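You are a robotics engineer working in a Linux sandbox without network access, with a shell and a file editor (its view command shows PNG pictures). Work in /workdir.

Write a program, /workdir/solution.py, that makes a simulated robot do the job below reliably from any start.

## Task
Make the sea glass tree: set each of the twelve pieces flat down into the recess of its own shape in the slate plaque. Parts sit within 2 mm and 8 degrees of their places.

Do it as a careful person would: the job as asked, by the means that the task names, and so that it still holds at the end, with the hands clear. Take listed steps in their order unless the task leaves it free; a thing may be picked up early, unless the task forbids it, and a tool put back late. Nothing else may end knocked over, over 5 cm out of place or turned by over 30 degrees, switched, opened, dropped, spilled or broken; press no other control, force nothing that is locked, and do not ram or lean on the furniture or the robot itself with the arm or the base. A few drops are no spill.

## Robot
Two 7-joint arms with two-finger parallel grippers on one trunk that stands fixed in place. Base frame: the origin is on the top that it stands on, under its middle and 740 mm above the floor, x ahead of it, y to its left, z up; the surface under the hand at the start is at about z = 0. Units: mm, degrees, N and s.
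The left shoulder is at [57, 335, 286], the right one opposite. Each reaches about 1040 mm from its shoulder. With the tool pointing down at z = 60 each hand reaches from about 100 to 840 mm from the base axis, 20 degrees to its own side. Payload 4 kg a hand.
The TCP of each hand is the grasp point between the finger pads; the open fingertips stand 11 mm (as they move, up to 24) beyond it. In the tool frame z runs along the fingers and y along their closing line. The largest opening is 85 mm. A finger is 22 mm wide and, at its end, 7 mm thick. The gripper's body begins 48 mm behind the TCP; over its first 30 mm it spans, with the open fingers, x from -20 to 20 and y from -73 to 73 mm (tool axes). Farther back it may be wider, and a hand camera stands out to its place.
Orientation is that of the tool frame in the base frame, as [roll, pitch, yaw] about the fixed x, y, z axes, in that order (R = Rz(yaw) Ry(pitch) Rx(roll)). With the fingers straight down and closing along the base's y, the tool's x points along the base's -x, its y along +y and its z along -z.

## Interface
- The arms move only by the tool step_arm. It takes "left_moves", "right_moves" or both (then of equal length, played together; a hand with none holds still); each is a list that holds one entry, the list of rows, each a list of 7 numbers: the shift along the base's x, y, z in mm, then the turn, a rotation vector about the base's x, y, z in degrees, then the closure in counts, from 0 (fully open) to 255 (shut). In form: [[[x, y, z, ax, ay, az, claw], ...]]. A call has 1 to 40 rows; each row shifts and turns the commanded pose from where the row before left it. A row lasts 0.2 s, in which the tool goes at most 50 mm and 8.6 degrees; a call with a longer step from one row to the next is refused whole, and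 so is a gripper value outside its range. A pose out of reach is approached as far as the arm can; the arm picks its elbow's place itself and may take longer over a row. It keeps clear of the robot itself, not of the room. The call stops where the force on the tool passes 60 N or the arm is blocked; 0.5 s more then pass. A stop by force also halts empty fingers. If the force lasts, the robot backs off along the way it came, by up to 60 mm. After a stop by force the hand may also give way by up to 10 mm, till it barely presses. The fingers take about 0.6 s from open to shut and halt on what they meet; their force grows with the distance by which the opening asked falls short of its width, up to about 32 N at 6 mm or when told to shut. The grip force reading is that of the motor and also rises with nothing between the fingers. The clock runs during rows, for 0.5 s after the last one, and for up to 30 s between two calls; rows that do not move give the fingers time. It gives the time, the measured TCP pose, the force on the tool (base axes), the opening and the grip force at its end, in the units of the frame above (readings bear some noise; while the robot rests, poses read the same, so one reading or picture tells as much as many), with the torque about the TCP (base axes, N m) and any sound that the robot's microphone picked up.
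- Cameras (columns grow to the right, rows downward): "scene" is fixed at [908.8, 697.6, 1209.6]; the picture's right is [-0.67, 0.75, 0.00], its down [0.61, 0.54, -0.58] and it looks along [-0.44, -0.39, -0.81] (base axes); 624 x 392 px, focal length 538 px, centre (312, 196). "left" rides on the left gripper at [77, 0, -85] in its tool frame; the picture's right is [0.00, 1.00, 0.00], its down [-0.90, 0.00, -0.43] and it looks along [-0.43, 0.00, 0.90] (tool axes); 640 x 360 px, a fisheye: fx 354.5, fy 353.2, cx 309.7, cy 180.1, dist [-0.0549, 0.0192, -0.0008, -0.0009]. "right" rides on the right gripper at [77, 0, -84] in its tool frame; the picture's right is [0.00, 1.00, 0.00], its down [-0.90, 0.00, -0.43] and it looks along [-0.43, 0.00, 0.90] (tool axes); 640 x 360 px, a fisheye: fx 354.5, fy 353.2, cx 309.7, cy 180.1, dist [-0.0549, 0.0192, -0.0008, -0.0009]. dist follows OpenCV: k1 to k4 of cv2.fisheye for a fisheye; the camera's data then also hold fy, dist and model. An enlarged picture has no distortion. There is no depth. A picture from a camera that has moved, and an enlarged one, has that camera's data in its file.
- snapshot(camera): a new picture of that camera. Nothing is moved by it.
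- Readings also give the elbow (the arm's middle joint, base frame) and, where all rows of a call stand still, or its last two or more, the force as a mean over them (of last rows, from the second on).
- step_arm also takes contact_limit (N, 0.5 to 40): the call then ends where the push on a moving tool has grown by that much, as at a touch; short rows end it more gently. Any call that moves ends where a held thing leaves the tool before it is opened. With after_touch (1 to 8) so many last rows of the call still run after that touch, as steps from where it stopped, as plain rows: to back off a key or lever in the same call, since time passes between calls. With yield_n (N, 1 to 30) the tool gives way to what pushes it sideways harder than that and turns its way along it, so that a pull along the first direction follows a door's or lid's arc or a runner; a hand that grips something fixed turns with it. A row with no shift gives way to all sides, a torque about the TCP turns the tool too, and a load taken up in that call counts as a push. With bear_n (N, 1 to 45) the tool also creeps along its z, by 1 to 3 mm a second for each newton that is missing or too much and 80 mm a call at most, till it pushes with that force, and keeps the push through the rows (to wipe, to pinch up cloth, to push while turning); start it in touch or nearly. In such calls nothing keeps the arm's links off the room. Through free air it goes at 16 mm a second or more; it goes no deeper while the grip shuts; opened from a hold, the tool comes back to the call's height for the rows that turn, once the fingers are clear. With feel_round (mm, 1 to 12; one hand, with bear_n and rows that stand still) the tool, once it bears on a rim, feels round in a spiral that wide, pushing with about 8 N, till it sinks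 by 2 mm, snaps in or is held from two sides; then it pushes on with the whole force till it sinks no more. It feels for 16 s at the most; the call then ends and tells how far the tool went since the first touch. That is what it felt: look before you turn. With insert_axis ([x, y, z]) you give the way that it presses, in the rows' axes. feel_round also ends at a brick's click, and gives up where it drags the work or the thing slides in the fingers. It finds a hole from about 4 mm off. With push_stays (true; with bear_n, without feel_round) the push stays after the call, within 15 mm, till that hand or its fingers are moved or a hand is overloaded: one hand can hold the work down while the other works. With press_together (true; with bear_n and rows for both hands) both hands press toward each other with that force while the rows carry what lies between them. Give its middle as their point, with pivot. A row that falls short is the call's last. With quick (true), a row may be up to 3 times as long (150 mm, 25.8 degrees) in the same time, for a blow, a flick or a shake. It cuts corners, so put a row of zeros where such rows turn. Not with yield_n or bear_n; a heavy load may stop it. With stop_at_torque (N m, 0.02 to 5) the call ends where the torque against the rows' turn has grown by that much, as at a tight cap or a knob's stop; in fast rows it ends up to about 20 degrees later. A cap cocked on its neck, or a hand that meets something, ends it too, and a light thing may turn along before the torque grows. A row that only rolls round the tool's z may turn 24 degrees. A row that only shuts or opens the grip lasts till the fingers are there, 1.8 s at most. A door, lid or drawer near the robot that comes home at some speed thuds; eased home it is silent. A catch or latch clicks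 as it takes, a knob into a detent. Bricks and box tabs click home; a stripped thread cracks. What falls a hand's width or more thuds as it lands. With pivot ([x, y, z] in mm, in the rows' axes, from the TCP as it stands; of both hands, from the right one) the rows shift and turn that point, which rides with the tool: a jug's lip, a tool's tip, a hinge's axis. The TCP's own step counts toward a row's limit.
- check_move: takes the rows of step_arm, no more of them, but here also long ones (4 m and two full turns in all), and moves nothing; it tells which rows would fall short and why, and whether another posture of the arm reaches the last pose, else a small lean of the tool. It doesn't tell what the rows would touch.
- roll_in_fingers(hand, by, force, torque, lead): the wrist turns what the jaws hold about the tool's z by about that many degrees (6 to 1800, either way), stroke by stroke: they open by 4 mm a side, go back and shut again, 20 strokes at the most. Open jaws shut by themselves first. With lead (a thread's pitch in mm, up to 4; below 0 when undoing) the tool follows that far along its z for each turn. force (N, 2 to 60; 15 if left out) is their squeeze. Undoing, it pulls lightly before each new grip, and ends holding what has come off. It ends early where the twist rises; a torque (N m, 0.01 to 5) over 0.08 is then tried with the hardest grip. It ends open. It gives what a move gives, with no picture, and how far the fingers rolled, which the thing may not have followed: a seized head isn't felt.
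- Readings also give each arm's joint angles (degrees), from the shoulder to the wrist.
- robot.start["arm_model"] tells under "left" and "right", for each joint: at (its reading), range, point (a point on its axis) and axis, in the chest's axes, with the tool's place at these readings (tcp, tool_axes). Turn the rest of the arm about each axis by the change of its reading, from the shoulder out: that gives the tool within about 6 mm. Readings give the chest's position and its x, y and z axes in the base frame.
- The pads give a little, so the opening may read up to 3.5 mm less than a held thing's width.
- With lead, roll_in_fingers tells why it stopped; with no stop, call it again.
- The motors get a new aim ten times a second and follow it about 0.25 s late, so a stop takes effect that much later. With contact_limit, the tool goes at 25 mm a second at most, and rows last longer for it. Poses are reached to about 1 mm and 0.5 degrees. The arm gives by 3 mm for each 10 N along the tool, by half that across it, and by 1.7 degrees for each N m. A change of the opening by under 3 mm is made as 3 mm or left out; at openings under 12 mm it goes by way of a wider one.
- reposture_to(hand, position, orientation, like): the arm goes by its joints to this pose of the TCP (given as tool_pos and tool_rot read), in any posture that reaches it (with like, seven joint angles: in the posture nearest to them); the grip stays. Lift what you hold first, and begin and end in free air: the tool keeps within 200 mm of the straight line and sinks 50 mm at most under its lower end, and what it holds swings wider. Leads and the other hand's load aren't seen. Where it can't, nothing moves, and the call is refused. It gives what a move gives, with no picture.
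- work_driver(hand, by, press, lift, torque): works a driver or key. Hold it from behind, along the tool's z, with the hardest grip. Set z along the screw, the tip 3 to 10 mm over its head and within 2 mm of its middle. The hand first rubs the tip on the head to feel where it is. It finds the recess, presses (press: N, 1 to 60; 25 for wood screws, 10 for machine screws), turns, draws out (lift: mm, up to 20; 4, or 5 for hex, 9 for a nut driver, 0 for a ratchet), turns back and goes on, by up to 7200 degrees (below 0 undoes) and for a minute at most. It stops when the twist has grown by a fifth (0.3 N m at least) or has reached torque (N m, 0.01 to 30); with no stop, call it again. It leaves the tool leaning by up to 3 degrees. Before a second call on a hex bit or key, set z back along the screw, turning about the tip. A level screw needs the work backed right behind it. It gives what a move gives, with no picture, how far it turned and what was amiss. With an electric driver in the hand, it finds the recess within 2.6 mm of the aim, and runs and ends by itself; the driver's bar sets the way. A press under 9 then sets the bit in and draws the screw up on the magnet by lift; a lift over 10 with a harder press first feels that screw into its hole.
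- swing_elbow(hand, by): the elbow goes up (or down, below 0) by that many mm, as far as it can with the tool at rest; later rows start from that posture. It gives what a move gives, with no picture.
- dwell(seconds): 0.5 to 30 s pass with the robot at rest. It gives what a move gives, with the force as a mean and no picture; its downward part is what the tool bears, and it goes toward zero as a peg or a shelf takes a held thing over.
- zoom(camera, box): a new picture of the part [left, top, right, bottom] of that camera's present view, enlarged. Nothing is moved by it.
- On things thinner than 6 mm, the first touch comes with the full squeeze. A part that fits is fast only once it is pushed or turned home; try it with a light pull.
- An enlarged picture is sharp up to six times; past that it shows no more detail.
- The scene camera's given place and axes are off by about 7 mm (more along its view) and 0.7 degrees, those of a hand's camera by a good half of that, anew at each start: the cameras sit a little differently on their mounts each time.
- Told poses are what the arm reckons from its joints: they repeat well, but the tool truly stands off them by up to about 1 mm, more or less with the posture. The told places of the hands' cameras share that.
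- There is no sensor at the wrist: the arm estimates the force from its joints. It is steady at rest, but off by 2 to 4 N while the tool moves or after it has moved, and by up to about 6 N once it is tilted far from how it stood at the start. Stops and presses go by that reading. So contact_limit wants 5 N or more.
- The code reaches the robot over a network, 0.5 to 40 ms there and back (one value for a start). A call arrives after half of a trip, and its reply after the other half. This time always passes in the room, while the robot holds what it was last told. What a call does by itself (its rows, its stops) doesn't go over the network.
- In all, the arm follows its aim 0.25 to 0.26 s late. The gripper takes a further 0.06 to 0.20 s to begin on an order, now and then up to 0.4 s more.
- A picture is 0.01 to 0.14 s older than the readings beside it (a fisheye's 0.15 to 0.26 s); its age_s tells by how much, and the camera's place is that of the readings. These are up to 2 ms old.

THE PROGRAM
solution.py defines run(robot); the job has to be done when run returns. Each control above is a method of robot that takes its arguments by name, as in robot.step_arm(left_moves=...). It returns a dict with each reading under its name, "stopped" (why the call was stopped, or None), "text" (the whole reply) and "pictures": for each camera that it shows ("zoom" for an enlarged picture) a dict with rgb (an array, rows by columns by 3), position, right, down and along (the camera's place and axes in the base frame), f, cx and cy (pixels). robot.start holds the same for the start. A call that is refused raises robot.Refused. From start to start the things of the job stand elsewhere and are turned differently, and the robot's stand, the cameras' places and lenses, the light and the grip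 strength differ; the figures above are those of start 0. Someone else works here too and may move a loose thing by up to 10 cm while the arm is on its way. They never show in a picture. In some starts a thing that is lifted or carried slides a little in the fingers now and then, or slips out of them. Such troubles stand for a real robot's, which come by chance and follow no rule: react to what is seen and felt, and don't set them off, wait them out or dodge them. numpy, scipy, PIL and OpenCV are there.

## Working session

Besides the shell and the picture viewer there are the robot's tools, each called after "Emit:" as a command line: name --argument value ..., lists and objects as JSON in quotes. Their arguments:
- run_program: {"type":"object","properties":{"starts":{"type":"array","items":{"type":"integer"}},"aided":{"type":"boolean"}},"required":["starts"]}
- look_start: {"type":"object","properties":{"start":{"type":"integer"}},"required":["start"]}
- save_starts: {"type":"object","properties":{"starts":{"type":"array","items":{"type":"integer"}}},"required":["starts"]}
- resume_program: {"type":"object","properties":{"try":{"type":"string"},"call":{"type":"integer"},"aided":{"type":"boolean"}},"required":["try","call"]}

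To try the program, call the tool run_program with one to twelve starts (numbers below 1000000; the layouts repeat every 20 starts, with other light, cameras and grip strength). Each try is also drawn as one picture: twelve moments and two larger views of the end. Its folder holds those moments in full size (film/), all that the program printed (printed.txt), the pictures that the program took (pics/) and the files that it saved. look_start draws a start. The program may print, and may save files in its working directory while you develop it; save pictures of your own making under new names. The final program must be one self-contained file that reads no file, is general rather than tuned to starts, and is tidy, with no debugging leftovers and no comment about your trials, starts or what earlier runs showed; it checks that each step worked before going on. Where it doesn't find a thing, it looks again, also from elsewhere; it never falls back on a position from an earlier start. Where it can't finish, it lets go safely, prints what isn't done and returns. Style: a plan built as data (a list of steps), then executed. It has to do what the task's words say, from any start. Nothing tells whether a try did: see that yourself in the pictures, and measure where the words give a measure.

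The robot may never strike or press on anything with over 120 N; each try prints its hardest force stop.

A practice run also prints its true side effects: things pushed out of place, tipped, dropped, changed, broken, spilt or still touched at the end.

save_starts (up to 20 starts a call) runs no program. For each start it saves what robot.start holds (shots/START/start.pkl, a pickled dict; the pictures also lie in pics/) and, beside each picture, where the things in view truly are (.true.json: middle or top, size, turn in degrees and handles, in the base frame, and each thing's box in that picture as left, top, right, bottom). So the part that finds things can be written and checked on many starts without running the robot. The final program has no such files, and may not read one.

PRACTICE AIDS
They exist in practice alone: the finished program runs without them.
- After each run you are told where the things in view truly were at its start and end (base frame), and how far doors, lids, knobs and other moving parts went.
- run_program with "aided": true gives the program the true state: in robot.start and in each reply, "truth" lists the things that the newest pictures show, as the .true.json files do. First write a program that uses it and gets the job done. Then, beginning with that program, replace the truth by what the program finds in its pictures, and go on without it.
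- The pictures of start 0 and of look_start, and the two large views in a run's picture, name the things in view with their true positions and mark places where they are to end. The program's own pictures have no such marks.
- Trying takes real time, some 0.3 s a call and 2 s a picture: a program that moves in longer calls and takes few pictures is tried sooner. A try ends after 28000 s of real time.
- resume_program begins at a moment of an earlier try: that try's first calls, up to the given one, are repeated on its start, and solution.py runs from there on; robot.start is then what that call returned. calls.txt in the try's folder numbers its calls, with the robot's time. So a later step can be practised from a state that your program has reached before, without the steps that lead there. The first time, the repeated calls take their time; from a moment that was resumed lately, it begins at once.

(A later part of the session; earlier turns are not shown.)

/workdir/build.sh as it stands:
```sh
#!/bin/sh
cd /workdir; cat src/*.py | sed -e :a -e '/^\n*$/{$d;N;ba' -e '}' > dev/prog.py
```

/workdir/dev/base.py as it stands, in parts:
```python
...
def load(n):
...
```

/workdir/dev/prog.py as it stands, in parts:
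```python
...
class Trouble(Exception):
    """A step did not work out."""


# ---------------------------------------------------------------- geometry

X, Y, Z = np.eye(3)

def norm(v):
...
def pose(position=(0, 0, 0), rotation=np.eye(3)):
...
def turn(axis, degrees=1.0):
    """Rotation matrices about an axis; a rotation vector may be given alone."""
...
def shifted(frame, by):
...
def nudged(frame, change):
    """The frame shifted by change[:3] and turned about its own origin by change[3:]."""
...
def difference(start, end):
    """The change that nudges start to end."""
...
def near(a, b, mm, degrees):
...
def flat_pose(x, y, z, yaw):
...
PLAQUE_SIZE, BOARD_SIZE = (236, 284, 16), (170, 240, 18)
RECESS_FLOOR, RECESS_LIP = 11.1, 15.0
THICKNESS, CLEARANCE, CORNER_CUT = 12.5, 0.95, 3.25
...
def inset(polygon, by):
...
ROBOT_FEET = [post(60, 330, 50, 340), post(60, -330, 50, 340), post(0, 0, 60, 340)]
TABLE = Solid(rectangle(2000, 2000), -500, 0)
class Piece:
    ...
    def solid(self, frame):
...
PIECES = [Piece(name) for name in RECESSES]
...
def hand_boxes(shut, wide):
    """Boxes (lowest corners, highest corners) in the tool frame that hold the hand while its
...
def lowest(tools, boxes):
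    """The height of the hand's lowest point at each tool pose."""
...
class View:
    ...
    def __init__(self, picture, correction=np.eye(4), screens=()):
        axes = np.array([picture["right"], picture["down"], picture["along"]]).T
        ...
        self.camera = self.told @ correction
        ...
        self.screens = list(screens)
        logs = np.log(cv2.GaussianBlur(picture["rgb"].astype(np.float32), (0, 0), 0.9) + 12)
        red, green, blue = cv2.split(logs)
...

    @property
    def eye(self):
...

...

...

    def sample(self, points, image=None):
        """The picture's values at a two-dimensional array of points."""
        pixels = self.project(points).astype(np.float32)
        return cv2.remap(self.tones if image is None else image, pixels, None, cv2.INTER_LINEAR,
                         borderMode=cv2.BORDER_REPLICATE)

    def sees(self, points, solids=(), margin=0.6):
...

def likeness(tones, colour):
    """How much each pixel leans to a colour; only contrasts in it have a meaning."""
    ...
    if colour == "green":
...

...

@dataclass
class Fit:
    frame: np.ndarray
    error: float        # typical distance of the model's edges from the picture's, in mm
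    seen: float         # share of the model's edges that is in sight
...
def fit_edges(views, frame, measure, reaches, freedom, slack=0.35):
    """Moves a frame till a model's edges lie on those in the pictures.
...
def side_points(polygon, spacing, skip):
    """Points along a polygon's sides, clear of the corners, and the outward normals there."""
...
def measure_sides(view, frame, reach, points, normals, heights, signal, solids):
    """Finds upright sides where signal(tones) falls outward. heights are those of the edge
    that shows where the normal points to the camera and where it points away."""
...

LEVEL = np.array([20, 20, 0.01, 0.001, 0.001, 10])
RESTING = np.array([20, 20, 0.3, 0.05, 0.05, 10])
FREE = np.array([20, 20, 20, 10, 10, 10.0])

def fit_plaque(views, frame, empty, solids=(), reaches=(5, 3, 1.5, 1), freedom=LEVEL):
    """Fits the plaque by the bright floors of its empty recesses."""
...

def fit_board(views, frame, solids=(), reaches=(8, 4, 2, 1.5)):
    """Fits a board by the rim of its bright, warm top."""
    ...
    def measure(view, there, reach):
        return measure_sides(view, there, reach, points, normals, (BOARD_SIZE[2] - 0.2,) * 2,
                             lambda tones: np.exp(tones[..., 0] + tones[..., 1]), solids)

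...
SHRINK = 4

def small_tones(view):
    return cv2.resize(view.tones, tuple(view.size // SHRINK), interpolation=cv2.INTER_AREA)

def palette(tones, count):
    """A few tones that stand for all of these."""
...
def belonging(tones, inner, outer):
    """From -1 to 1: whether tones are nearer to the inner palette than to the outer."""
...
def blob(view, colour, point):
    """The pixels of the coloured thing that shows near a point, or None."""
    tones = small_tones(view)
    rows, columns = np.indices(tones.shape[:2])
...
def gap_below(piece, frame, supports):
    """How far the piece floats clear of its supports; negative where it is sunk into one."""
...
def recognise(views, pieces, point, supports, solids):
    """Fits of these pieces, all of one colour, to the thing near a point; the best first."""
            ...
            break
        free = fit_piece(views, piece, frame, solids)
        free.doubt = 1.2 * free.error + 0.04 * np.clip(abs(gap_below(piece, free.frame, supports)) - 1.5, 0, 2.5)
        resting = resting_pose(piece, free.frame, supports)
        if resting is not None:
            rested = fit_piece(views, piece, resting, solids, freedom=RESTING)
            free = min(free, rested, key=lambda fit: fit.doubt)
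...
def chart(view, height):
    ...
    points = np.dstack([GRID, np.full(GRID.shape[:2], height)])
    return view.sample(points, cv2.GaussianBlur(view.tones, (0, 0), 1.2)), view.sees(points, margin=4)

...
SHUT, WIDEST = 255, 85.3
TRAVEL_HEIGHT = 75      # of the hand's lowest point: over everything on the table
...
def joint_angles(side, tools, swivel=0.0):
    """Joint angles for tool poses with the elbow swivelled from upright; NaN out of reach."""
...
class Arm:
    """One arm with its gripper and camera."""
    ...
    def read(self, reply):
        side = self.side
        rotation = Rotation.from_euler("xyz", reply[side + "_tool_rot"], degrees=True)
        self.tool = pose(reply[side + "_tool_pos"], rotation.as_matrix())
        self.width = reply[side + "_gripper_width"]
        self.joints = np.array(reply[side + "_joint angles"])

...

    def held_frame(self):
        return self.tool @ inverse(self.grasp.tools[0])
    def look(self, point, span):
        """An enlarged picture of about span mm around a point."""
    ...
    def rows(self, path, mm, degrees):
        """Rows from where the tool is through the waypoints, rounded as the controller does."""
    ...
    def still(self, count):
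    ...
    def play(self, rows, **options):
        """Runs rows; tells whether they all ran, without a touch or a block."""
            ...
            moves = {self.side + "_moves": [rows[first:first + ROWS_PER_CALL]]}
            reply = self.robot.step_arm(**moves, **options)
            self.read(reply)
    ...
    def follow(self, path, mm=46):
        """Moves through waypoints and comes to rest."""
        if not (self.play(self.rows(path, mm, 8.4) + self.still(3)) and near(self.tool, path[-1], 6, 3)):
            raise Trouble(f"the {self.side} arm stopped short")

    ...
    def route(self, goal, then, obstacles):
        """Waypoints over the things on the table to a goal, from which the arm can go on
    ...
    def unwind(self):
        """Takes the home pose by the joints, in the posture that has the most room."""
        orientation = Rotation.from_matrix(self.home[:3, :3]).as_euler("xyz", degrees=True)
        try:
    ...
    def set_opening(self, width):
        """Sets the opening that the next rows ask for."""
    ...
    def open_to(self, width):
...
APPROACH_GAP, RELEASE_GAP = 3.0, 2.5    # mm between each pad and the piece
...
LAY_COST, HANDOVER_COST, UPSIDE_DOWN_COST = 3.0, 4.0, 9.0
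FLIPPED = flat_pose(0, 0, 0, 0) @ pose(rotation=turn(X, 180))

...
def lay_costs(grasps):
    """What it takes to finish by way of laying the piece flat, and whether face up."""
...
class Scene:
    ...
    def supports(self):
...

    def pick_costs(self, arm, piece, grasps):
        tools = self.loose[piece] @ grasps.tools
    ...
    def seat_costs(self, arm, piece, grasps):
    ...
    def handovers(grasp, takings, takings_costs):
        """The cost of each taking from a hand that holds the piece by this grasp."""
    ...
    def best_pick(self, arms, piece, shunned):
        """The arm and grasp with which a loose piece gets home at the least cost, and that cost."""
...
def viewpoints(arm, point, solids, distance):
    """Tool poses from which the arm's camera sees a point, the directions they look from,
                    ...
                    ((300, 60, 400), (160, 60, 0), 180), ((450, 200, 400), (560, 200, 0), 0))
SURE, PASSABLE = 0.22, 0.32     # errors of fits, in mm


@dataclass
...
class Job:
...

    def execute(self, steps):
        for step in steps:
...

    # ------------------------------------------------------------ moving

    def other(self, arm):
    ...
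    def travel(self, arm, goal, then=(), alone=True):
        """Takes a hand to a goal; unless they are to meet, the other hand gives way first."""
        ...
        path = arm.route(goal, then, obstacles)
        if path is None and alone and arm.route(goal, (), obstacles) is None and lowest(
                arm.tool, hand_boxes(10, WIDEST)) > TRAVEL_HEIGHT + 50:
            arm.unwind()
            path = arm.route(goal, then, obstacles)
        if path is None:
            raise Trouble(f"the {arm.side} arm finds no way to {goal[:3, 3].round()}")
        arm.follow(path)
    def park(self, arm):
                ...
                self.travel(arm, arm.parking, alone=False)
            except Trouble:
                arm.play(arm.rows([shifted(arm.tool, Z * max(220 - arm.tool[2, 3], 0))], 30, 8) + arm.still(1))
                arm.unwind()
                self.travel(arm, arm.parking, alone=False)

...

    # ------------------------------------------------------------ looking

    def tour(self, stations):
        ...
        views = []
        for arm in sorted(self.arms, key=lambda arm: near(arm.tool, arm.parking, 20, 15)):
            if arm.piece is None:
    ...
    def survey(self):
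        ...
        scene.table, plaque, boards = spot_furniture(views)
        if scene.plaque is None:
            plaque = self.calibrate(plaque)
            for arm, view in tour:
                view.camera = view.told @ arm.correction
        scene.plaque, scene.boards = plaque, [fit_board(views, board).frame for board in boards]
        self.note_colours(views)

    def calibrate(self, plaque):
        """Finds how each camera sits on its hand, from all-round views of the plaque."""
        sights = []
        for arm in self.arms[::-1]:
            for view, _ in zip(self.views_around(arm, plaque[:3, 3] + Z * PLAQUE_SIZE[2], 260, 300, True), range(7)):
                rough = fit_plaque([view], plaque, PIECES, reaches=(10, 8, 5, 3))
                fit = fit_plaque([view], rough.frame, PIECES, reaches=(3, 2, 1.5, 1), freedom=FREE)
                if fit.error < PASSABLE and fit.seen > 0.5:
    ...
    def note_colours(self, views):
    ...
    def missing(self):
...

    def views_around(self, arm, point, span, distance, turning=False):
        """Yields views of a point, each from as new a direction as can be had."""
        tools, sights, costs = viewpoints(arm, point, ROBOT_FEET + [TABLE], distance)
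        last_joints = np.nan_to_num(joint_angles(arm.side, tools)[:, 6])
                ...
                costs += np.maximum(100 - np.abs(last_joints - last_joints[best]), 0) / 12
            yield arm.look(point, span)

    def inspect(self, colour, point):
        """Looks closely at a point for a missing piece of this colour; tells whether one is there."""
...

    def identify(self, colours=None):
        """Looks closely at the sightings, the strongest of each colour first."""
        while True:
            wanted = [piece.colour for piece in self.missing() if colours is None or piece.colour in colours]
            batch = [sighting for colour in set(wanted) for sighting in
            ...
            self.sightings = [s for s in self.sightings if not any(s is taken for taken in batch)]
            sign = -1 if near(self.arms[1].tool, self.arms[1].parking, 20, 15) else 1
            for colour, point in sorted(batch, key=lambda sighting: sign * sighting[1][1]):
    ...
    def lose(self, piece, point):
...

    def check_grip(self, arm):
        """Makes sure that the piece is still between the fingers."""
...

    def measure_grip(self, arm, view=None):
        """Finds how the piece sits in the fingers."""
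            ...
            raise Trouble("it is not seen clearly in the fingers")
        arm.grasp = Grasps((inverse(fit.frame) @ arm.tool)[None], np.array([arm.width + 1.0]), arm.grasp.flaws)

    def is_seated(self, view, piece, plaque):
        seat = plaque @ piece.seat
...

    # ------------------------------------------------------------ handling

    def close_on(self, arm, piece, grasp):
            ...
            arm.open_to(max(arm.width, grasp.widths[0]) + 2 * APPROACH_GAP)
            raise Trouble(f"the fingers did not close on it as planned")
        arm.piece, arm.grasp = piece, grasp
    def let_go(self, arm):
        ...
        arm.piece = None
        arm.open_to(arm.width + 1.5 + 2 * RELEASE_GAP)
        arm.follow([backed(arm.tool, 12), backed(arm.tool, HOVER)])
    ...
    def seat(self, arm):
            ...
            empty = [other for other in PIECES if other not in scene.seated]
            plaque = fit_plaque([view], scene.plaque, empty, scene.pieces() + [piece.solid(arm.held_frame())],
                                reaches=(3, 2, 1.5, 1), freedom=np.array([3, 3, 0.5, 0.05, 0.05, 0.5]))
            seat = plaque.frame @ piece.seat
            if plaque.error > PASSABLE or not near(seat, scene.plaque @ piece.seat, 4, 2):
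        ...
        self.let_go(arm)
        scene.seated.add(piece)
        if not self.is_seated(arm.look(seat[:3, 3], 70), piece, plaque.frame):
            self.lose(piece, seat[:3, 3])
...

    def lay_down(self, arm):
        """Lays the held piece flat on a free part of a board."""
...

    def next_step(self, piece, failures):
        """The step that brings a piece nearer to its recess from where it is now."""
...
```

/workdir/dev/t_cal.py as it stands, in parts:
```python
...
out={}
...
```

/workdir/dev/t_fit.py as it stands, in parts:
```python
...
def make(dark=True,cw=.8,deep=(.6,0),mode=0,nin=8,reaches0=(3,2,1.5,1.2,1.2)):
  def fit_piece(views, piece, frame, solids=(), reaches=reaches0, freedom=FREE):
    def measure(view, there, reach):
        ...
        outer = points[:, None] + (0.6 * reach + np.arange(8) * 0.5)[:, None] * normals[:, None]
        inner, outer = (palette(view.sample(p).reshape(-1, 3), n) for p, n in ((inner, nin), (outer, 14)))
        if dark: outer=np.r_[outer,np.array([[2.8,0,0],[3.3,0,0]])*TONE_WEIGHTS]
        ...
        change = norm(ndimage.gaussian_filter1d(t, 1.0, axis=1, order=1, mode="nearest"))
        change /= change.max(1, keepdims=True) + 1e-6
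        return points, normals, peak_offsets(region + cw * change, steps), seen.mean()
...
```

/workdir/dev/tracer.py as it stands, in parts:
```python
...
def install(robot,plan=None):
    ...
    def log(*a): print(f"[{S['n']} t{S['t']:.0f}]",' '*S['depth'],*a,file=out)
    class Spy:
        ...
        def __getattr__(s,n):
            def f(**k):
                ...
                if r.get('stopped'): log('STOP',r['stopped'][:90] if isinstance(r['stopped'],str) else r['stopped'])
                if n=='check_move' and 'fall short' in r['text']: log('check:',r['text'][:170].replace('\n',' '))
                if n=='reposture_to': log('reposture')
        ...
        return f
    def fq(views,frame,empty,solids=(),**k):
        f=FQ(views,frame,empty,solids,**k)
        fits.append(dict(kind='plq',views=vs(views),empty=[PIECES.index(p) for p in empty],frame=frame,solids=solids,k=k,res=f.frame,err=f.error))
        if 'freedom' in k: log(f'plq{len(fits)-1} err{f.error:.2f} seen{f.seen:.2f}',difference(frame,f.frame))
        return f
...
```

```bash
cd /workdir && cat > dev/ed.py <<'E'
def sub(f,*pairs):
    f='/workdir/src/'+[n for n in __import__('os').listdir('/workdir/src') if n.startswith(f)][0]
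    s=open(f).read()
    for a,b in zip(pairs[::2],pairs[1::2]):
        if isinstance(a,tuple):
            i=s.index(a[0]); j=s.index(a[1],i+1) if a[1] else len(s); s=s[:i]+b+s[j:]
        else:
            assert s.count(a)==1,(s.count(a),a); s=s.replace(a,b)
    open(f,'w').write(s)
E
cd dev; python3 - <<'E'
from ed import sub
sub('00','''    """A step did not work out."""
''','''    """A step did not work out."""


class OutOfReach(Trouble):
    """An arm did not get to where it was sent."""
''')
sub('30',('        logs = np.log(cv2','    @property'),'''        self.rgb = cv2.GaussianBlur(picture["rgb"].astype(np.float32), (0, 0), 0.9)

''',
'''    def sample(self, points, image=None):
        """The picture's values at a two-dimensional array of points."""
''','''    def sample(self, points):
        """The picture's colours at a two-dimensional array of points."""
''',
'''        return cv2.remap(self.tones if image is None else image, pixels, None, cv2.INTER_LINEAR,
                         borderMode=cv2.BORDER_REPLICATE)
''','''        return cv2.remap(self.rgb, pixels, None, cv2.INTER_LINEAR, borderMode=cv2.BORDER_REPLICATE)
''',
'def likeness(tones, colour):','''def tones_of(rgb):
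    """Colours as lightness, redness and blueness, on a scale on which shade changes only the first."""
    red, green, blue = np.moveaxis(np.log(rgb + 12), -1, 0)
    return np.stack([(red + green + blue) / 3, red - green, blue - green], -1)


def likeness(tones, colour):''',
'where signal(tones) falls','where signal(rgb) falls',
('def fit_plaque(','def fit_board('),'''def fit_plaque(views, frame, pieces, seated=(), solids=(), reaches=(3, 2, 1.5, 1), freedom=LEVEL):
    """Fits the plaque by the bright floors of these pieces' recesses, or by the seated pieces."""
    points, normals, heights = [], [], []
    for piece in pieces:
        there, outward = side_points(inset(piece.recess, CLEARANCE * (piece in seated)), 2.5, 2.2)
        levels = (RECESS_LIP, RECESS_FLOOR + (THICKNESS - 1) * (piece in seated))
        points, normals, heights = [*points, *there], [*normals, *outward], heights + [levels] * len(there)

    def measure(view, there, reach):
        return measure_sides(view, there, reach, np.array(points), np.array(normals), np.transpose(heights),
                             lambda rgb: rgb.mean(-1), solids)

    return fit_edges(views, frame, measure, reaches, freedom)


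''',
'lambda tones: np.exp(tones[..., 0] + tones[..., 1])','lambda rgb: rgb[..., 0]',
('def small_tones','def palette'),'',
'    tones = small_tones(view)','    tones = tones_of(cv2.resize(view.rgb, tuple(view.size // SHRINK), interpolation=cv2.INTER_AREA))',
('        inner, outer = (palette(','        change /='),'''        inner, outer = (palette(tones_of(view.sample(places)).reshape(-1, 3), count)
                        for places, count in ((inner, 8), (outer, 14)))
        steps = np.linspace(-reach, reach, 33)
        rgb = view.sample(points[:, None] + steps[:, None] * normals[:, None])
        region = np.cumsum(belonging(tones_of(rgb), inner, outer), 1) * (steps[1] - steps[0])
        change = norm(ndimage.gaussian_filter1d(rgb, 1.0, axis=1, order=1, mode="nearest"))
''')
sub('35','view.sample(points, cv2.GaussianBlur(view.tones, (0, 0), 1.2)),','tones_of(view.sample(points)),')
sub('40','''            raise Trouble(f"the {self.side} arm stopped short")''','''            raise OutOfReach(f"the {self.side} arm stopped short")''')
sub('60','''    def pick_costs(''','''    def in_recess(self, fit, slack=0.0):
        """Whether a piece, fitted from several sides, lies flat on the floor of its recess."""
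        off = difference(self.plaque @ fit.piece.seat, fit.frame)
        return (fit.error < PASSABLE and norm(off[:2]) < 2.5 + slack and abs(off[2]) < 1.6
                and norm(off[3:5]) < 3 and abs(off[5]) < 7)

    def pick_costs(''','FLIPPED = flat_pose(0, 0, 0, 0) @ pose(rotation=turn(X, 180))','FLIPPED = pose(rotation=turn(X, 180))')
sub('60','def in_recess(self, fit, slack=0.0)','def in_recess(self, fit)','2.5 + slack','2.5')
sub('30','LEVEL = np.array','''SURE, PASSABLE = 0.22, 0.32     # errors of fits, in mm
# How far a frame is free to move in a fit.
LEVEL = np.array''')
sub('70','SURE, PASSABLE = 0.22, 0.32     # errors of fits, in mm\n','',
('    def execute(self, steps):','    # ------------------------------------------------------------ moving'),'''    def attempt(self, step, subject):
        """Carries out a step; tells whether it worked."""
        try:
            getattr(self, step.action)(*step.arguments)
            return True
        except Trouble as trouble:
            print(f"{subject}: {trouble}")
        for arm in self.arms:
            self.notice_loss(arm)
        return False

''',
('''            raise Trouble(f"the {arm.side} arm finds no way''','    # ------------------------------------------------------------ looking'),'''            raise OutOfReach(f"the {arm.side} arm finds no way to {goal[:3, 3].round()}")
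        try:
            arm.follow(path)
        finally:
            self.check_grip(arm)

    def park(self, arm):
        if not arm.is_parked():
            try:
                self.travel(arm, arm.parking, alone=False)
            except OutOfReach:
                arm.unwind()
                self.travel(arm, arm.parking, alone=False)

    def first_reached(self, arm, goals):
        """Travels to the first of some (goal, then) that can be reached; tells which."""
        for i, (goal, then) in enumerate(goals):
            try:
                self.travel(arm, goal, then)
                return i
            except OutOfReach:
                continue
        raise OutOfReach(f"the {arm.side} arm reaches none of its poses")

''',
'''        if path is None and alone and arm.route(goal, (), obstacles) is None and lowest(
                arm.tool, hand_boxes(10, WIDEST)) > TRAVEL_HEIGHT + 50:
''','''        if path is None and alone and arm.route(arm.home, (), obstacles) is None:
''',
'key=lambda arm: near(arm.tool, arm.parking, 20, 15))','key=Arm.is_parked)',
'''                except Trouble:
                    continue
                for column''','''                except OutOfReach:
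                    continue
                for column''',
('        if scene.plaque is None:','        self.note_colours(views)'),'''        if scene.plaque is None:
            scene.plaque = self.calibrate(plaque)
            for arm, view in tour:
                view.camera = view.told @ arm.correction
        else:
            plaque = fit_plaque(views, plaque, PIECES, scene.seated, reaches=(6, 4, 2, 1.5)).frame
            if not near(plaque, scene.plaque, 2, 0.8):
                scene.plaque = plaque
        scene.boards = [fit_board(views, board).frame for board in boards]
''',
'''            for view, _ in zip(self.views_around(arm, plaque[:3, 3] + Z * PLAQUE_SIZE[2], 260, 300, True), range(7)):
''','''            for _ in zip(range(7), self.circle(arm, plaque[:3, 3], 315, turning=True)):
                view = arm.look(plaque[:3, 3], 270)
''','PIECES, reaches=(3, 2, 1.5, 1), freedom=FREE)','PIECES, freedom=FREE)',
'''    def views_around(self, arm, point, span, distance, turning=False):
        """Yields views of a point, each from as new a direction as can be had."""
''','''    def circle(self, arm, point, distance, turning=False):
        """Takes the camera round a point, to as new a direction as can be had at each yield."""
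        if arm.piece is None:
            arm.set_opening(WIDEST)
''','''            except Trouble:
                costs += 3 *''','''            except OutOfReach:
                costs += 3 *''','            yield arm.look(point, span)','            yield',
('    def inspect(self','    def identify('),'''    def looker(self, point):
        """The arm that is best placed to look at a point."""

        def merit(arm):
            choice = len(viewpoints(arm, point, ROBOT_FEET + [TABLE], CLOSE_UP)[0])
            own_side = arm.sign * (point - self.scene.plaque[:3, 3])[1]
            return min(choice, 90) + 0.1 * own_side - 8 * arm.is_parked()

        return max(self.arms, key=merit)

    def inspect(self, colour, point):
        """Looks closely at a point for a missing piece of this colour, and notes how it lies."""
        scene, arm = self.scene, self.looker(point)
        pieces = [piece for piece in self.missing() if piece.colour == colour]
        views, best = [], None
        for _ in zip(range(6), self.circle(arm, point, CLOSE_UP)):
            views.append(arm.look(point, 100))
            if len(views) < 3:
                continue
            best, *others = recognise(views, pieces, point, scene.supports(), scene.pieces()) or [None]
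            if best is None or gap_below(best.piece, best.frame, scene.supports()) < -7:
                return
            rivals = [fit.doubt for fit in others
                      if fit.piece is not best.piece or not near(fit.frame, best.frame, 3, 12)]
            if best.error < SURE and 1.25 * best.doubt < min(rivals, default=1):
                break
            if len(views) > 3 and best.error > 0.45:
                return
        if best and scene.in_recess(best):
            scene.seated.add(best.piece)
        elif best and best.error < PASSABLE:
            scene.loose[best.piece] = best.frame

''',
'''    def identify(self, colours=None):''','''    def identify(self):''',' for piece in self.missing() if colours is None or piece.colour in colours]',' for piece in self.missing()]',
'-1 if near(self.arms[1].tool, self.arms[1].parking, 20, 15) else 1','-1 if self.arms[1].is_parked() else 1',
('    def check_grip(','    def measure_grip'),'''    def notice_loss(self, arm):
        """Tells whether a held piece has left the fingers, and notes where."""
        lost = arm.piece is not None and arm.width < 6
        if lost:
            self.lose(arm.piece, arm.tool[:3, 3])
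            arm.piece = None
        return lost

    def check_grip(self, arm):
        if self.notice_loss(arm):
            raise Trouble("it has slipped out of the fingers")

''','np.array([arm.width + 1.0])','np.array([arm.width + 0.2])',
('    def is_seated(','    # ------------------------------------------------------------ handling'),'''    def review(self):
        """Looks at the seated pieces from three sides; any doubtful one is looked at closely."""
        scene = self.scene
        arm = self.looker(scene.plaque[:3, 3])
        seats = {piece: scene.plaque @ piece.seat for piece in scene.seated}
        views = {piece: [] for piece in seats}
        for _ in zip(range(3), self.circle(arm, scene.plaque[:3, 3], 380)):
            for piece, seat in seats.items():
                views[piece].append(arm.look(seat[:3, 3], 80))
        for piece, seat in seats.items():
            if not scene.in_recess(fit_piece(views[piece], piece, seat, scene.supports()[1:2] + scene.pieces(piece))):
                self.lose(piece, seat[:3, 3])
                self.inspect(piece.colour, self.last_seen.pop(piece))

''',
'raise Trouble(f"the fingers did not close','raise Trouble("the fingers did not close',
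'arm.open_to(arm.width + 1.5 + 2 * RELEASE_GAP)','arm.open_to(arm.width + 0.5 + 2 * RELEASE_GAP)',
'''            plaque = fit_plaque([view], scene.plaque, empty, scene.pieces() + [piece.solid(arm.held_frame())],
                                reaches=(3, 2, 1.5, 1), freedom=np.array([3, 3, 0.5, 0.05, 0.05, 0.5]))
''','''            plaque = fit_plaque([view], scene.plaque, empty, solids=scene.pieces() + [piece.solid(arm.held_frame())],
                                freedom=np.array([3, 3, 0.5, 0.05, 0.05, 0.5]))
''',
('        scene.seated.add(piece)\n        if not self.is_seated','    def lay_down'),'''        fit = fit_piece([arm.look(seat[:3, 3], 70)], piece, seat, scene.supports()[1:2] + scene.pieces(), freedom=LEVEL)
        if fit.error < SURE and near(fit.frame, seat, 1.8, 6):
            scene.seated.add(piece)
        else:
            self.lose(piece, seat[:3, 3])

''','''            except Trouble:
                continue
        else:
            raise Trouble("the hands find''','''            except OutOfReach:
                continue
        else:
            raise Trouble("the hands find''',
('    def next_step(',None),'''    def next_step(self, piece, failed):
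        """The step that brings a piece nearer to its recess, sparing those that have just failed."""
        scene = self.scene
        arm = next((arm for arm in self.arms if arm.piece is piece), None)
        if arm is None and piece not in scene.loose:
            return Step("find", (piece,))
        if arm is None:
            _, arm, grasp = scene.best_pick(self.arms, piece, self.shunned[piece])
            return Step("pick", (arm, piece, grasp)) if arm else None
        options = [(scene.seat_costs(arm, piece, arm.grasp)[0] - 1, Step("seat", (arm,))),
                   (min(lay_costs(arm.grasp)[0][0], 99), Step("lay_down", (arm,)))]
        if options[0][0] > HANDOVER_COST:
            takings, costs = scene.takings(self.other(arm), piece)
            costs = scene.handovers(arm.grasp, takings, costs)
            options.append((costs.min(), Step("hand_over", (arm, takings[costs.argmin()]))))
        return min(options, key=lambda option: option[0] + 5 * failed.count(option[1].action))[1]

    def place(self, piece):
        """Brings one piece into its recess, by as many steps as that takes."""
        failed = []
        for _ in range(STEPS_PER_PIECE):
            if piece in self.scene.seated or "find" in failed or len(failed) > 3:
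                break
            step = self.next_step(piece, failed)
            if step is None:
                raise Trouble("the fingers cannot get at it")
            failed = [] if self.attempt(step, piece.name) else failed + [step.action]
        self.empty_hands()

    def empty_hands(self):
        for arm in self.arms:
            for _ in range(3):
                if arm.piece is not None:
                    self.attempt(Step("lay_down", (arm,)), arm.piece.name)

    def place_all(self):
        """Places the pieces that are not yet in, those that lie face up first, and checks them."""
        scene = self.scene

        def order(piece):
            frame = scene.loose.get(piece, FLIPPED)
            return frame[2, 2] < 0.99, frame[1, 3]

        for _ in range(ROUNDS):
            for piece in sorted(set(PIECES) - scene.seated, key=order):
                self.attempt(Step("place", (piece,)), piece.name)
            if len(scene.seated) == len(PIECES):
                self.review()
            if len(scene.seated) == len(PIECES):
                return

    def withdraw(self):
        self.empty_hands()
        for arm in self.arms:
            self.park(arm)


PLAN = [Step("survey"), Step("identify"), Step("place_all")]


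def run(robot):
    job = Job(robot)
    for step in PLAN:
        if not any(job.attempt(step, step.action) for _ in range(3)):
            break
    job.attempt(Step("withdraw"), "withdraw")
    undone = [piece.name for piece in PIECES if piece not in job.scene.seated]
    print("Not in its recess: " + ", ".join(undone) if undone else "All twelve pieces sit in their recesses.")
''',
'''

@dataclass
class Step:''','''CLOSE_UP = 235      # mm from which a piece is looked at
STEPS_PER_PIECE, ROUNDS = 20, 4


@dataclass
class Step:''')
sub('40','''    def held_frame(self):''','''    def is_parked(self):
        return near(self.tool, self.parking, 20, 15)

    def held_frame(self):''',
'''        """Takes the home pose by the joints, in the posture that has the most room."""
''','''        """Rises and takes the home pose by the joints, in the posture that has the most room."""
        self.play(self.rows([shifted(self.tool, Z * max(220 - self.tool[2, 3], 0))], 30, 8) + self.still(1))
''')
sub('30','''        free = fit_piece(views, piece, frame, solids)
''','''        free = fit_piece(views, piece, frame, supports[1:] + solids)
''','rested = fit_piece(views, piece, resting, solids,','rested = fit_piece(views, piece, resting, supports[1:] + solids,')
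s=open('tracer.py').read()
s=s.replace("def fq(views,frame,empty,solids=(),**k):","def fq(views,frame,empty,seated=(),solids=(),**k):").replace("FQ(views,frame,empty,solids,**k)","FQ(views,frame,empty,seated,solids,**k)").replace("if 'freedom' in k: log","if 'freedom' in k or len(views)>1: log")
open('tracer.py','w').write(s)
E
cd ..; ./build.sh; cd dev; python3 t_cal.py | tail -12; python3 t_rec.py; python3 t_sv.py | grep -v "^   "
```

```text
 0 14 [ 2.68 -2.64 -2.76 -0.2   0.54 -0.02  0.58  0.94  8.82  0.15  0.29 -0.12  0.02 -0.25 -0.02] [0.21 0.33 0.2  0.07 0.08 0.02]
bad 3 3 9.0 0.0; bad 3 3 0.13 0.37; 
 3 6 [-1.01  2.27  4.09  0.22  0.26  0.84  1.35 -0.78  6.91 -0.39 -0.22  0.04  0.1   0.73  0.07] [0.1  0.24 0.37 0.12 0.06 0.02]
bad 6 3 0.39 0.13; bad 6 3 9.0 0.0; 
 6 6 [ 1.97 -3.41 -7.07 -0.64  0.18 -0.13  0.98  3.29 -5.86 -0.13  0.33 -0.14  0.62 -0.2   0.32] [0.09 0.2  0.12 0.07 0.05 0.02]
bad 7 2 0.16 0.39; bad 7 3 0.53 0.34; bad 7 3 9.0 0.0; 
 7 5 [ 4.93  1.15  5.6  -0.17  0.17 -0.16  5.85 -0.63  2.08 -0.2  -0.08 -0.11  1.15  0.6  -0.24] [0.07 0.06 0.19 0.05 0.13 0.02]
bad 13 3 0.13 0.39; bad 13 3 9.0 0.0; 
 13 5 [ 1.24 -1.08 -0.79 -0.01  0.1   0.19 -0.83 -1.7  -7.58 -0.15  0.59 -0.11 -0.47 -0.12  0.53] [0.07 0.1  0.13 0.06 0.06 0.01]
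bad 17 3 0.49 0.31; bad 17 3 0.12 0.15; 
 17 6 [ 1.26 -1.66 -5.62 -0.27 -0.55  0.14 -3.42 -1.07  3.02 -0.43 -0.06  0.25 -0.94  0.75  0.49] [0.22 0.17 0.22 0.06 0.04 0.01]
0 5 1 none
3 5 4 BAD 5 [2.1 1.1 2.4] -0.3 90.0 90 err 0.26 0.92 [np.float64(0.37), 0.42] 0.9
3 11 4     11 [ 0.6  1.1 -0.5] -0.8 0.0 0 err 0.23 1.0 [0.41, np.float64(0.5)] 0.6
7 4 3 BAD 4 [1.5 0.3 2.1] 0.2 172.0 180 err 0.09 0.62 [] 0.4
13 11 3 BAD 11 [-0.9 -0.5  2. ] 0.2 90.9 90 err 0.14 0.95 [np.float64(0.29), 0.29] 0.5
68
3 12 [2. 1. 0.] [-3. -1.  1.] [ 0.13 -0.01  0.32] 0.31 [2. 0. 0.] [0.06 1.74 0.04] 0.31 3.2 2.5
6 12 [1. 3. 0.] [ 1. -5. -1.] [-0.23  0.38  0.21] 0.31 [ 1.  7. -2.] [ 0.88  0.78 -0.26] 0.34 2.9 2.5
7 12 [-1. -1.  1.] [-1.  4.  1.] [ 0.88  0.8  -0.38] 0.32 [2. 0. 0.] [ 1.    0.53 -0.02] 0.24 2.9 2.6
13 10 [-2. -2.  1.] [ 0.  0. -1.] [-0.62 -0.49 -0.44] 0.32 [-1. -3.  0.] [-1.12 -0.43 -0.16] 0.25 2.8 2.4
17 12 [1. 4. 2.] [-1.  0.  0.] [-0.93  1.03  0.02] 0.28 [4. 4. 1.] [-0.16  1.5   0.01] 0.36 3.3 2.9
```

```bash
cd /workdir/dev; python3 - <<'E'
from ed import sub
sub('30','''        free.doubt = 1.2 * free.error + 0.04 * np.clip(abs(gap_below(piece, free.frame, supports)) - 1.5, 0, 2.5)
''','''        floating = abs(gap_below(piece, free.frame, supports))
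        free.doubt = 1.15 * free.error + 0.04 * np.clip(floating - 0.5, 1, 3.5)
''')
E
cd ..; ./build.sh
```

```text
(no output)
```

Emit:
run_program --starts '[0,7,3]' --aided true

```text
start 0: the program ran to its end; ended at 688 s after 475 calls; force stops 0; side effects: none; picture: runs/010_start0/film.png
truly, at the start (base frame, mm): slate plaque middle [315.0, 115.0, 8.0], turned 90.0 degrees; sea glass piece middle [398.0, -151.0, 25.0], turned 152.0 degrees; sea glass piece middle [477.0, -161.0, 15.0], turned 60.0 degrees; sea glass piece middle [337.0, 363.0, 25.0], turned 68.0 degrees; sea glass piece middle [208.0, -151.0, 25.0], turned 147.0 degrees; sea glass piece middle [214.0, 291.0, 25.0], turned 116.0 degrees; sea glass piece middle [197.0, 428.0, 16.0], turned -16.0 degrees; sea glass piece middle [401.0, 482.0, 7.0], turned 138.0 degrees; sea glass piece middle [502.0, 424.0, 7.0], turned 118.0 degrees; sea glass piece middle [240.0, -257.0, 7.0], turned 1.0 degrees; sea glass piece middle [312.0, -229.0, 7.0], turned -175.0 degrees; sea glass piece middle [292.0, -35.0, 7.0], turned -50.0 degrees; sea glass piece middle [288.0, 361.0, 25.0], turned 106.0 degrees; first glass board middle [330.0, -130.0, 9.0], turned 90.0 degrees; second glass board middle [330.0, 360.0, 9.0], turned 90.0 degrees
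truly, at the end (base frame, mm): slate plaque middle [315.0, 115.0, 8.0], turned 90.0 degrees; sea glass piece middle [201.0, 115.0, 18.0], turned 90.0 degrees; sea glass piece middle [248.0, 115.0, 18.0], turned 90.0 degrees; sea glass piece middle [293.0, 87.0, 18.0], turned 90.0 degrees; sea glass piece middle [293.0, 144.0, 18.0], turned 91.0 degrees; sea glass piece middle [336.0, 59.0, 18.0], turned 90.0 degrees; sea glass piece middle [339.0, 116.0, 18.0], turned 90.0 degrees; sea glass piece middle [338.0, 170.0, 18.0], turned 90.0 degrees; sea glass piece middle [381.0, 33.0, 18.0], turned 90.0 degrees; sea glass piece middle [383.0, 88.0, 18.0], turned 89.0 degrees; sea glass piece middle [384.0, 142.0, 18.0], turned 89.0 degrees; sea glass piece middle [292.0, -35.0, 7.0], turned -50.0 degrees; sea glass piece middle [429.0, 114.0, 18.0], turned 90.0 degrees; second glass board middle [330.0, 360.0, 9.0], turned 90.0 degrees
blue sail: the fingers cannot get at it
blue sail: the fingers cannot get at it
blue sail: the fingers cannot get at it
blue sail: the fingers cannot get at it
Not in its recess: blue sail
calls 475 sim 688s real 645s

start 7: the program ran to its end; ended at 751 s after 516 calls; force stops 0; side effects: none; picture: runs/010_start7/film.png
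truly, at the start (base frame, mm): slate plaque middle [253.0, -38.0, 8.0], turned -79.0 degrees; sea glass piece middle [390.0, -258.0, 25.0], turned 140.0 degrees; sea glass piece middle [400.0, -379.0, 25.0], turned 2.0 degrees; sea glass piece middle [199.0, 188.0, 25.0], turned 74.0 degrees; sea glass piece middle [278.0, -396.0, 25.0], turned 112.0 degrees; sea glass piece middle [189.0, 81.0, 7.0], turned 37.0 degrees; sea glass piece middle [298.0, 236.0, 25.0], turned 124.0 degrees; sea glass piece middle [436.0, 198.0, 7.0], turned -64.0 degrees; sea glass piece middle [355.0, 170.0, 25.0], turned 70.0 degrees; sea glass piece middle [224.0, -379.0, 25.0], turned -168.0 degrees; sea glass piece middle [293.0, -200.0, 7.0], turned 179.0 degrees; sea glass piece middle [212.0, -318.0, 25.0], turned -78.0 degrees; sea glass piece middle [289.0, 155.0, 25.0], turned -31.0 degrees; second glass board middle [280.0, 210.0, 9.0], turned 90.0 degrees; first glass board middle [289.0, -319.0, 9.0], turned 95.0 degrees
truly, at the end (base frame, mm): slate plaque middle [253.0, -38.0, 8.0], turned -79.0 degrees; sea glass piece middle [390.0, -258.0, 25.0], turned 140.0 degrees; sea glass piece middle [320.0, -25.0, 18.0], turned -79.0 degrees; sea glass piece middle [269.0, -7.0, 18.0], turned -79.0 degrees; sea glass piece middle [281.0, -63.0, 18.0], turned -79.0 degrees; sea glass piece middle [221.0, 13.0, 18.0], turned -79.0 degrees; sea glass piece middle [230.0, -43.0, 18.0], turned -80.0 degrees; sea glass piece middle [241.0, -96.0, 18.0], turned -80.0 degrees; sea glass piece middle [172.0, 31.0, 18.0], turned -79.0 degrees; sea glass piece middle [182.0, -24.0, 18.0], turned -80.0 degrees; sea glass piece middle [191.0, -79.0, 18.0], turned -79.0 degrees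; sea glass piece middle [204.0, -133.0, 18.0], turned -79.0 degrees; sea glass piece middle [142.0, -58.0, 18.0], turned -79.0 degrees; first glass board middle [289.0, -319.0, 9.0], turned 95.0 degrees
yellow star: the fingers cannot get at it
yellow star: the fingers cannot get at it
yellow star: the fingers cannot get at it
yellow star: the fingers cannot get at it
Not in its recess: yellow star
calls 516 sim 751s real 717s

start 3: the program ran to its end; ended at 1162 s after 932 calls; force stops 0; side effects: none; picture: runs/010_start3/film.png
truly, at the start (base frame, mm): slate plaque middle [265.0, 65.0, 8.0], turned 90.0 degrees; sea glass piece middle [166.0, -84.0, 14.0], turned 169.0 degrees; sea glass piece middle [421.0, -169.0, 7.0], turned -80.0 degrees; sea glass piece middle [264.0, 235.0, 25.0], turned 93.0 degrees; sea glass piece middle [197.0, -284.0, 7.0], turned 180.0 degrees; sea glass piece middle [200.0, 226.0, 25.0], turned -28.0 degrees; sea glass piece middle [209.0, 403.0, 8.0], turned -164.0 degrees; sea glass piece middle [318.0, 421.0, 7.0], turned -168.0 degrees; sea glass piece middle [357.0, 341.0, 25.0], turned 121.0 degrees; sea glass piece middle [276.0, -210.0, 25.0], turned 147.0 degrees; sea glass piece middle [316.0, -76.0, 7.0], turned -15.0 degrees; sea glass piece middle [223.0, -173.0, 25.0], turned 80.0 degrees; sea glass piece middle [150.0, 351.0, 25.0], turned 41.0 degrees; first glass board middle [280.0, -180.0, 9.0], turned 90.0 degrees; second glass board middle [252.0, 301.0, 9.0], turned 95.0 degrees
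truly, at the end (base frame, mm): slate plaque middle [265.0, 65.0, 8.0], turned 90.0 degrees; sea glass piece middle [151.0, 66.0, 18.0], turned 90.0 degrees; sea glass piece middle [197.0, 65.0, 18.0], turned 89.0 degrees; sea glass piece middle [244.0, 38.0, 18.0], turned 90.0 degrees; sea glass piece middle [242.0, 95.0, 18.0], turned 90.0 degrees; sea glass piece middle [286.0, 10.0, 18.0], turned 90.0 degrees; sea glass piece middle [289.0, 65.0, 18.0], turned 91.0 degrees; sea glass piece middle [288.0, 120.0, 18.0], turned 91.0 degrees; sea glass piece middle [332.0, -16.0, 18.0], turned 91.0 degrees; sea glass piece middle [333.0, 38.0, 18.0], turned 90.0 degrees; sea glass piece middle [335.0, 93.0, 18.0], turned 90.0 degrees; sea glass piece middle [331.0, 150.0, 18.0], turned 90.0 degrees; sea glass piece middle [378.0, 64.0, 18.0], turned 89.0 degrees; second glass board middle [252.0, 301.0, 9.0], turned 95.0 degrees
white block: the left arm finds no way to [ 276. -209.   92.]
blue bar: the right arm finds no way to [322. 257.  93.]
blue bar: the right arm finds no way to [322. 257.  93.]
blue bar: the right arm finds no way to [337. 256.  92.]
blue bar: the right arm finds no way to [337. 256.  92.]
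aqua hexagon: it no longer lies as it did
aqua hexagon: the right arm finds no way to [285. 124.  86.]
aqua hexagon: the right arm finds no way to [291. 119.  85.]
aqua hexagon: the right arm finds no way to [291. 119.  85.]
aqua hexagon: the right arm finds no way to [291. 119.  85.]
aqua hexagon: the right arm finds no way to [291. 119.  85.]
aqua hexagon: the right arm finds no way to [291. 120.  85.]
aqua hexagon: the right arm finds no way to [291. 121.  85.]
aqua hexagon: the right arm finds no way to [293. 121.  85.]
aqua hexagon: the right arm finds no way to [292. 121.  85.]
aqua hexagon: the right arm finds no way to [291. 119.  85.]
aqua hexagon: the right arm finds no way to [292. 121.  85.]
aqua hexagon: the right arm finds no way to [285. 124.  86.]
aqua hexagon: the right arm finds no way to [292. 121.  85.]
aqua hexagon: the right arm finds no way to [291. 119.  85.]
aqua hexagon: the right arm finds no way to [ 353. -117.   91.]
aqua hexagon: the right arm finds no way to [292. 120.  86.]
All twelve pieces sit in their recesses.
calls 932 sim 1162s real 1134s
```

```bash
cd /workdir; python3 dev/tv.py 010
```

```text
== 010_start0
 survey x x x x reposture rec20:bro3:0.23 x x x rec29:yel3:none x x x x x x x x reposture rec30:yel3:0.38
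#9@203 Lpick(1.0) seat
#0@223 Rpick seat
#3@245 Lpick seat
#4@268 Rpick seat
#11@290 Lpick seat
#2@310 Lpick seat
#7@330 Lpick seat
#6@348 Lpick seat
#8@366 Lpick hand_over seat
#1@401 Lpick fit80(pick e0.23 0.7mm 0.5d) hand_over seat
#5@439 Rpick(0.8) lay_down Rpick seat end t682
== 010_start3
 survey rec18:bro3:0.25 rec19:bro4:0.23 rec20:bro5:0.24 rec21:bro6:0.24 x x
#8@180 Lpick x x x x !![187:the left arm finds no way to [ 276. -209. 92.]] Lpick seat
#10@206 Lpick seat
#1@224 Rpick seat
#9@245 Rpick(1.3) seat
#4@264 Rpick seat
#2@282 Rpick seat
#7@302 Lpick seat
#11@324 Rpick(0.7) seat
#3@344 Lpick(1.4) hand_over fit73(meas e0.23 0.7mm 3.2d) fit82(meas e0.15 0.6mm 5.6d) seat
#0@380 Rpick(0.7) lay_down Rpick seat
#5@414 Lpick(2.5) lay_down Rpick x x x x !![439:the right arm finds no way to [322. 257. 93.]] Rpick x x x x !![444:the right arm finds no way to [322. 257. 93.]] Rpick x x x x !![449:the right arm finds no way to [337. 256. 92.]] Rpick x x x x !![454:the right arm finds no way to [337. 256. 92.]]
#6@454 Lpick fit105(pick e0.53 0.2mm 4.8d) !![457:it no longer lies as it did] find rec106:aqu3:none survey plq107(err0 e0.48 0.9mm 0.1d) x x Lpick(0.6) hand_over seat x x x x !![537:the right arm finds no way to [285. 124. 86.]] lay_down x x x x Rpick seat x x x x !![563:the right arm finds no way to [291. 119. 85.]] lay_down Rpick seat x x x x !![584:the right arm finds no way to [291. 119. 85.]] lay_down x left1.5 fit120(lay_ e0.06 2.1mm 0.2d) Rpick seat x x x x !![606:the right arm finds no way to [291. 119. 85.]] lay_down Rpick seat x x x x !![627:the right arm finds no way to [291. 119. 85.]] lay_down Rpick seat x x x x !![648:the right arm finds no way to [291. 120. 85.]] lay_down Rpick seat x x x x !![669:the right arm finds no way to [291. 121. 85.]] lay_down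 Rpick seat x x x x !![688:the right arm finds no way to [293. 121. 85.]] lay_down Rpick seat x x x x !![709:the right arm finds no way to [292. 121. 85.]] lay_down x Rpick seat x x x x !![732:the right arm finds no way to [291. 119. 85.]] lay_down Rpick seat x x x x !![753:the right arm finds no way to [292. 121. 85.]] lay_down Rpick x seat x x x x !![773:the right arm finds no way to [285. 124. 86.]] lay_down Rpick seat x x x x !![794:the right arm finds no way to [292. 121. 85.]] lay_down
#5@800 Lpick seat
#6@821 Rpick seat x x x x !![838:the right arm finds no way to [291. 119. 85.]] lay_down Rpick x x x x !![849:the right arm finds no way to [ 353. -117. 91.]] Rpick seat x x x x !![864:the right arm finds no way to [292. 120. 86.]] lay_down Lpick seat review end t1156
== 010_start7
 survey rec23:yel3:0.63 rec28:yel3:0.64 rec29:yel4:0.67 rec30:yel3:0.59 rec31:yel4:0.62 rec32:yel5:0.66 rec33:yel3:0.48 rec34:yel4:0.52
#3@209 Rpick seat
#1@228 Rpick seat
#8@249 Rpick(0.7) seat
#10@269 Lpick seat
#11@287 Lpick seat
#7@307 Lpick seat
#2@327 Rpick seat
#6@349 Lpick seat
#5@371 Rpick seat
#9@393 Rpick(1.1) hand_over seat
#0@432 find survey x plq88(err0 e0.45 1.3mm 1.2d) rec89:yel3:0.58 rec90:yel3:0.33
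#4@478 Rpick(1.8) hand_over seat end t745
```

```bash
cd /workdir/dev; python3 - <<'E'
from util import *
for r,ns in (('010_start3',(184,185,186,436,437,534,535,536,560,561)),('010_start0',None)):
    C=pickle.load(open(f'/workdir/runs/{r}/calls.pkl','rb'))
    if ns is None: ns=[i+1 for i,c in enumerate(C) if c[0]=='check_move' and 'fall short' in c[2]['text']][::3]
    for n in ns:
        c=C[n-1]; side=list(c[1])[0][:-6]; prev=[d for d in C[:n] if d[0]=='step_arm'][-1][2]
        T=pose(prev[side+'_tool_pos'],Rotation.from_euler('xyz',prev[side+'_tool_rot'],degrees=True).as_matrix())
        rows=c[1][side+'_moves'][0]
        for w in rows: T=nudged(T,w[:6])
        print(n,side,len(rows),'q',np.round(prev[side+'_joint angles']),'-> ik',joint_angles(side,T).round(),T[:3,3].round(),'\n    ',c[2]['text'][:330].replace('\n',' '))
E
```

```text
184 left 10 q [ 80. -44.  94.  96.  44.  83. -41.] -> ik [68. 48. -0. 74.  0. 58. 55.] [ 276. -209.   92.] 
     left hand would fall short: row 6, 7, 8, 9, 10 (row 6: joint 6, 7 at its end (1 is at the shoulder); short by 82.0 mm and 17.0 degrees; another posture of the arm reaches the last pose)
185 left 11 q [ 80. -44.  94.  96.  44.  83. -41.] -> ik [68. 48. -0. 74.  0. 58. 55.] [ 276. -209.   92.] 
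     left hand would fall short: row 6, 7, 8, 9, 10, 11 (row 6: joint 1 at its end (1 is at the shoulder); short by 49.0 mm and 11.0 degrees; another posture of the arm reaches the last pose)
186 left 18 q [ 80. -44.  94.  96.  44.  83. -41.] -> ik [68. 48. -0. 74. -0. 58. 55.] [ 276. -209.   92.] 
     left hand would fall short: row 6, 7, 8, 9, 10, 11, 12, 13, 14, 15, 16, 17, 18 (row 6: joint 3, 7 at its end (1 is at the shoulder); short by 40.0 mm and 32.0 degrees; another posture of the arm reaches the last pose)
436 right 10 q [ 79. -42.  96.  96.  42.  81. -39.] -> ik [ 66.  56.  -0.  55.  -0.  68. 120.] [322. 257.  93.] 
     right hand would fall short: row 5, 6, 7, 8, 9, 10 (row 5: joint 1, 7 at its end (1 is at the shoulder); short by 128.0 mm and 17.0 degrees; another posture of the arm reaches the last pose)
437 right 12 q [ 79. -42.  96.  96.  42.  81. -39.] -> ik [ 66.  56.   0.  55.  -0.  68. 120.] [322. 257.  93.] 
     right hand would fall short: row 6, 7, 8, 9, 10, 11, 12 (row 6: joint 1 at its end (1 is at the shoulder); short by 15.0 mm and 5.0 degrees; another posture of the arm reaches the last pose)
534 right 9 q [ 148.  -74.  141.  119.  -67.   53. -147.] -> ik [  63.   45.    0.   94.   -2.   41. -111.] [285. 124.  41.] 
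     right hand would fall short: row 2, 3, 4, 5, 6, 7, 8, 9 (row 2: joint 1, 7 at its end (1 is at the shoulder); short by 21.0 mm and 23.0 degrees; another posture of the arm reaches the last pose)
535 right 14 q [ 148.  -74.  141.  119.  -67.   53. -147.] -> ik [  63.   45.   -0.   94.   -2.   41. -111.] [285. 124.  41.] 
     right hand would fall short: row 11, 12, 13, 14 (row 11: joint 1 at its end (1 is at the shoulder); short by 66.0 mm and 7.0 degrees; another posture of the arm reaches the last pose)
536 right 11 q [ 148.  -74.  141.  119.  -67.   53. -147.] -> ik [  63.   45.   -0.   94.   -2.   41. -111.] [285. 124.  41.] 
     right hand would fall short: row 1, 2, 3, 4, 5, 6, 7, 8, 9, 10, 11 (row 1: joint 3, 7 at its end (1 is at the shoulder); short by 6.0 mm and 3.0 degrees; another posture of the arm reaches the last pose)
560 right 13 q [161. -48. 107. 124.  59.  57. -94.] -> ik [ 63.  45.   0.  94.  -0.  42. -29.] [291. 119.  40.] 
     right hand would fall short: row 4, 5, 6, 7, 8, 9, 10, 11, 12, 13 (row 4: joint 1, 7 at its end (1 is at the shoulder); short by 14.0 mm and 15.0 degrees; another posture of the arm reaches the last pose)
561 right 9 q [161. -48. 107. 124.  59.  57. -94.] -> ik [ 63.  45.  -0.  94.  -0.  42. -29.] [291. 119.  40.] 
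     right hand would fall short: row 6, 7, 8, 9 (row 6: joint 1 at its end (1 is at the shoulder); short by 64.0 mm and 5.0 degrees; another posture of the arm reaches the last pose)
15 left 3 q [-114.   -8. -108.   98.   -9.   68.    8.] -> ik [-51.  19.   0.  94.  -0.  67.   1.] [330. 660. 250.] 
     left hand would fall short: row 3 (row 3: joint 1 at its end (1 is at the shoulder); short by 54.0 mm and 7.0 degrees; another posture of the arm reaches the last pose)
18 left 14 q [-114.   -8. -108.   98.   -9.   68.    8.] -> ik [-51.  19.  -0.  94.  -0.  67.   1.] [330. 660. 250.] 
     left hand would fall short: row 8, 9, 10, 11, 12, 13, 14 (row 8: joint 6, 7 at its end (1 is at the shoulder); short by 5.0 mm and 16.0 degrees; another posture of the arm reaches the last pose)
121 left 10 q [  93.   45.   36.  114.   -4.   64. -145.] -> ik [ -69.   42.   -0.  128.  -21.   63. -143.] [190. 390. 109.] 
     left hand would fall short: row 4, 5, 6, 7, 8, 9, 10 (row 4: joint 4 at its end (1 is at the shoulder); short by 11.0 mm and 10.0 degrees; another posture of the arm reaches the last pose)
184 right 9 q [-131.   49.    2.  126.  -31.   67.  158.] -> ik [-21.  35.  -0. 120. -53.  48. 122.] [ 438. -279.   96.] 
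     right hand would fall short: row 2, 3, 4, 5, 6, 7, 8, 9 (row 2: joint 4 at its end (1 is at the shoulder); short by 16.0 mm and 2.0 degrees; another posture of the arm reaches the last pose)
187 right 12 q [-131.   49.    2.  126.  -31.   67.  158.] -> ik [  5.  15.  -0. 106.  -0.  59.  -5.] [ 440. -300.  220.] 
     right hand would fall short: row 4, 5, 6, 7, 8, 9, 10 (row 4: joint 4 at its end (1 is at the shoulder); short by 21.0 mm and 17.0 degrees; another posture of the arm reaches the last pose)
```

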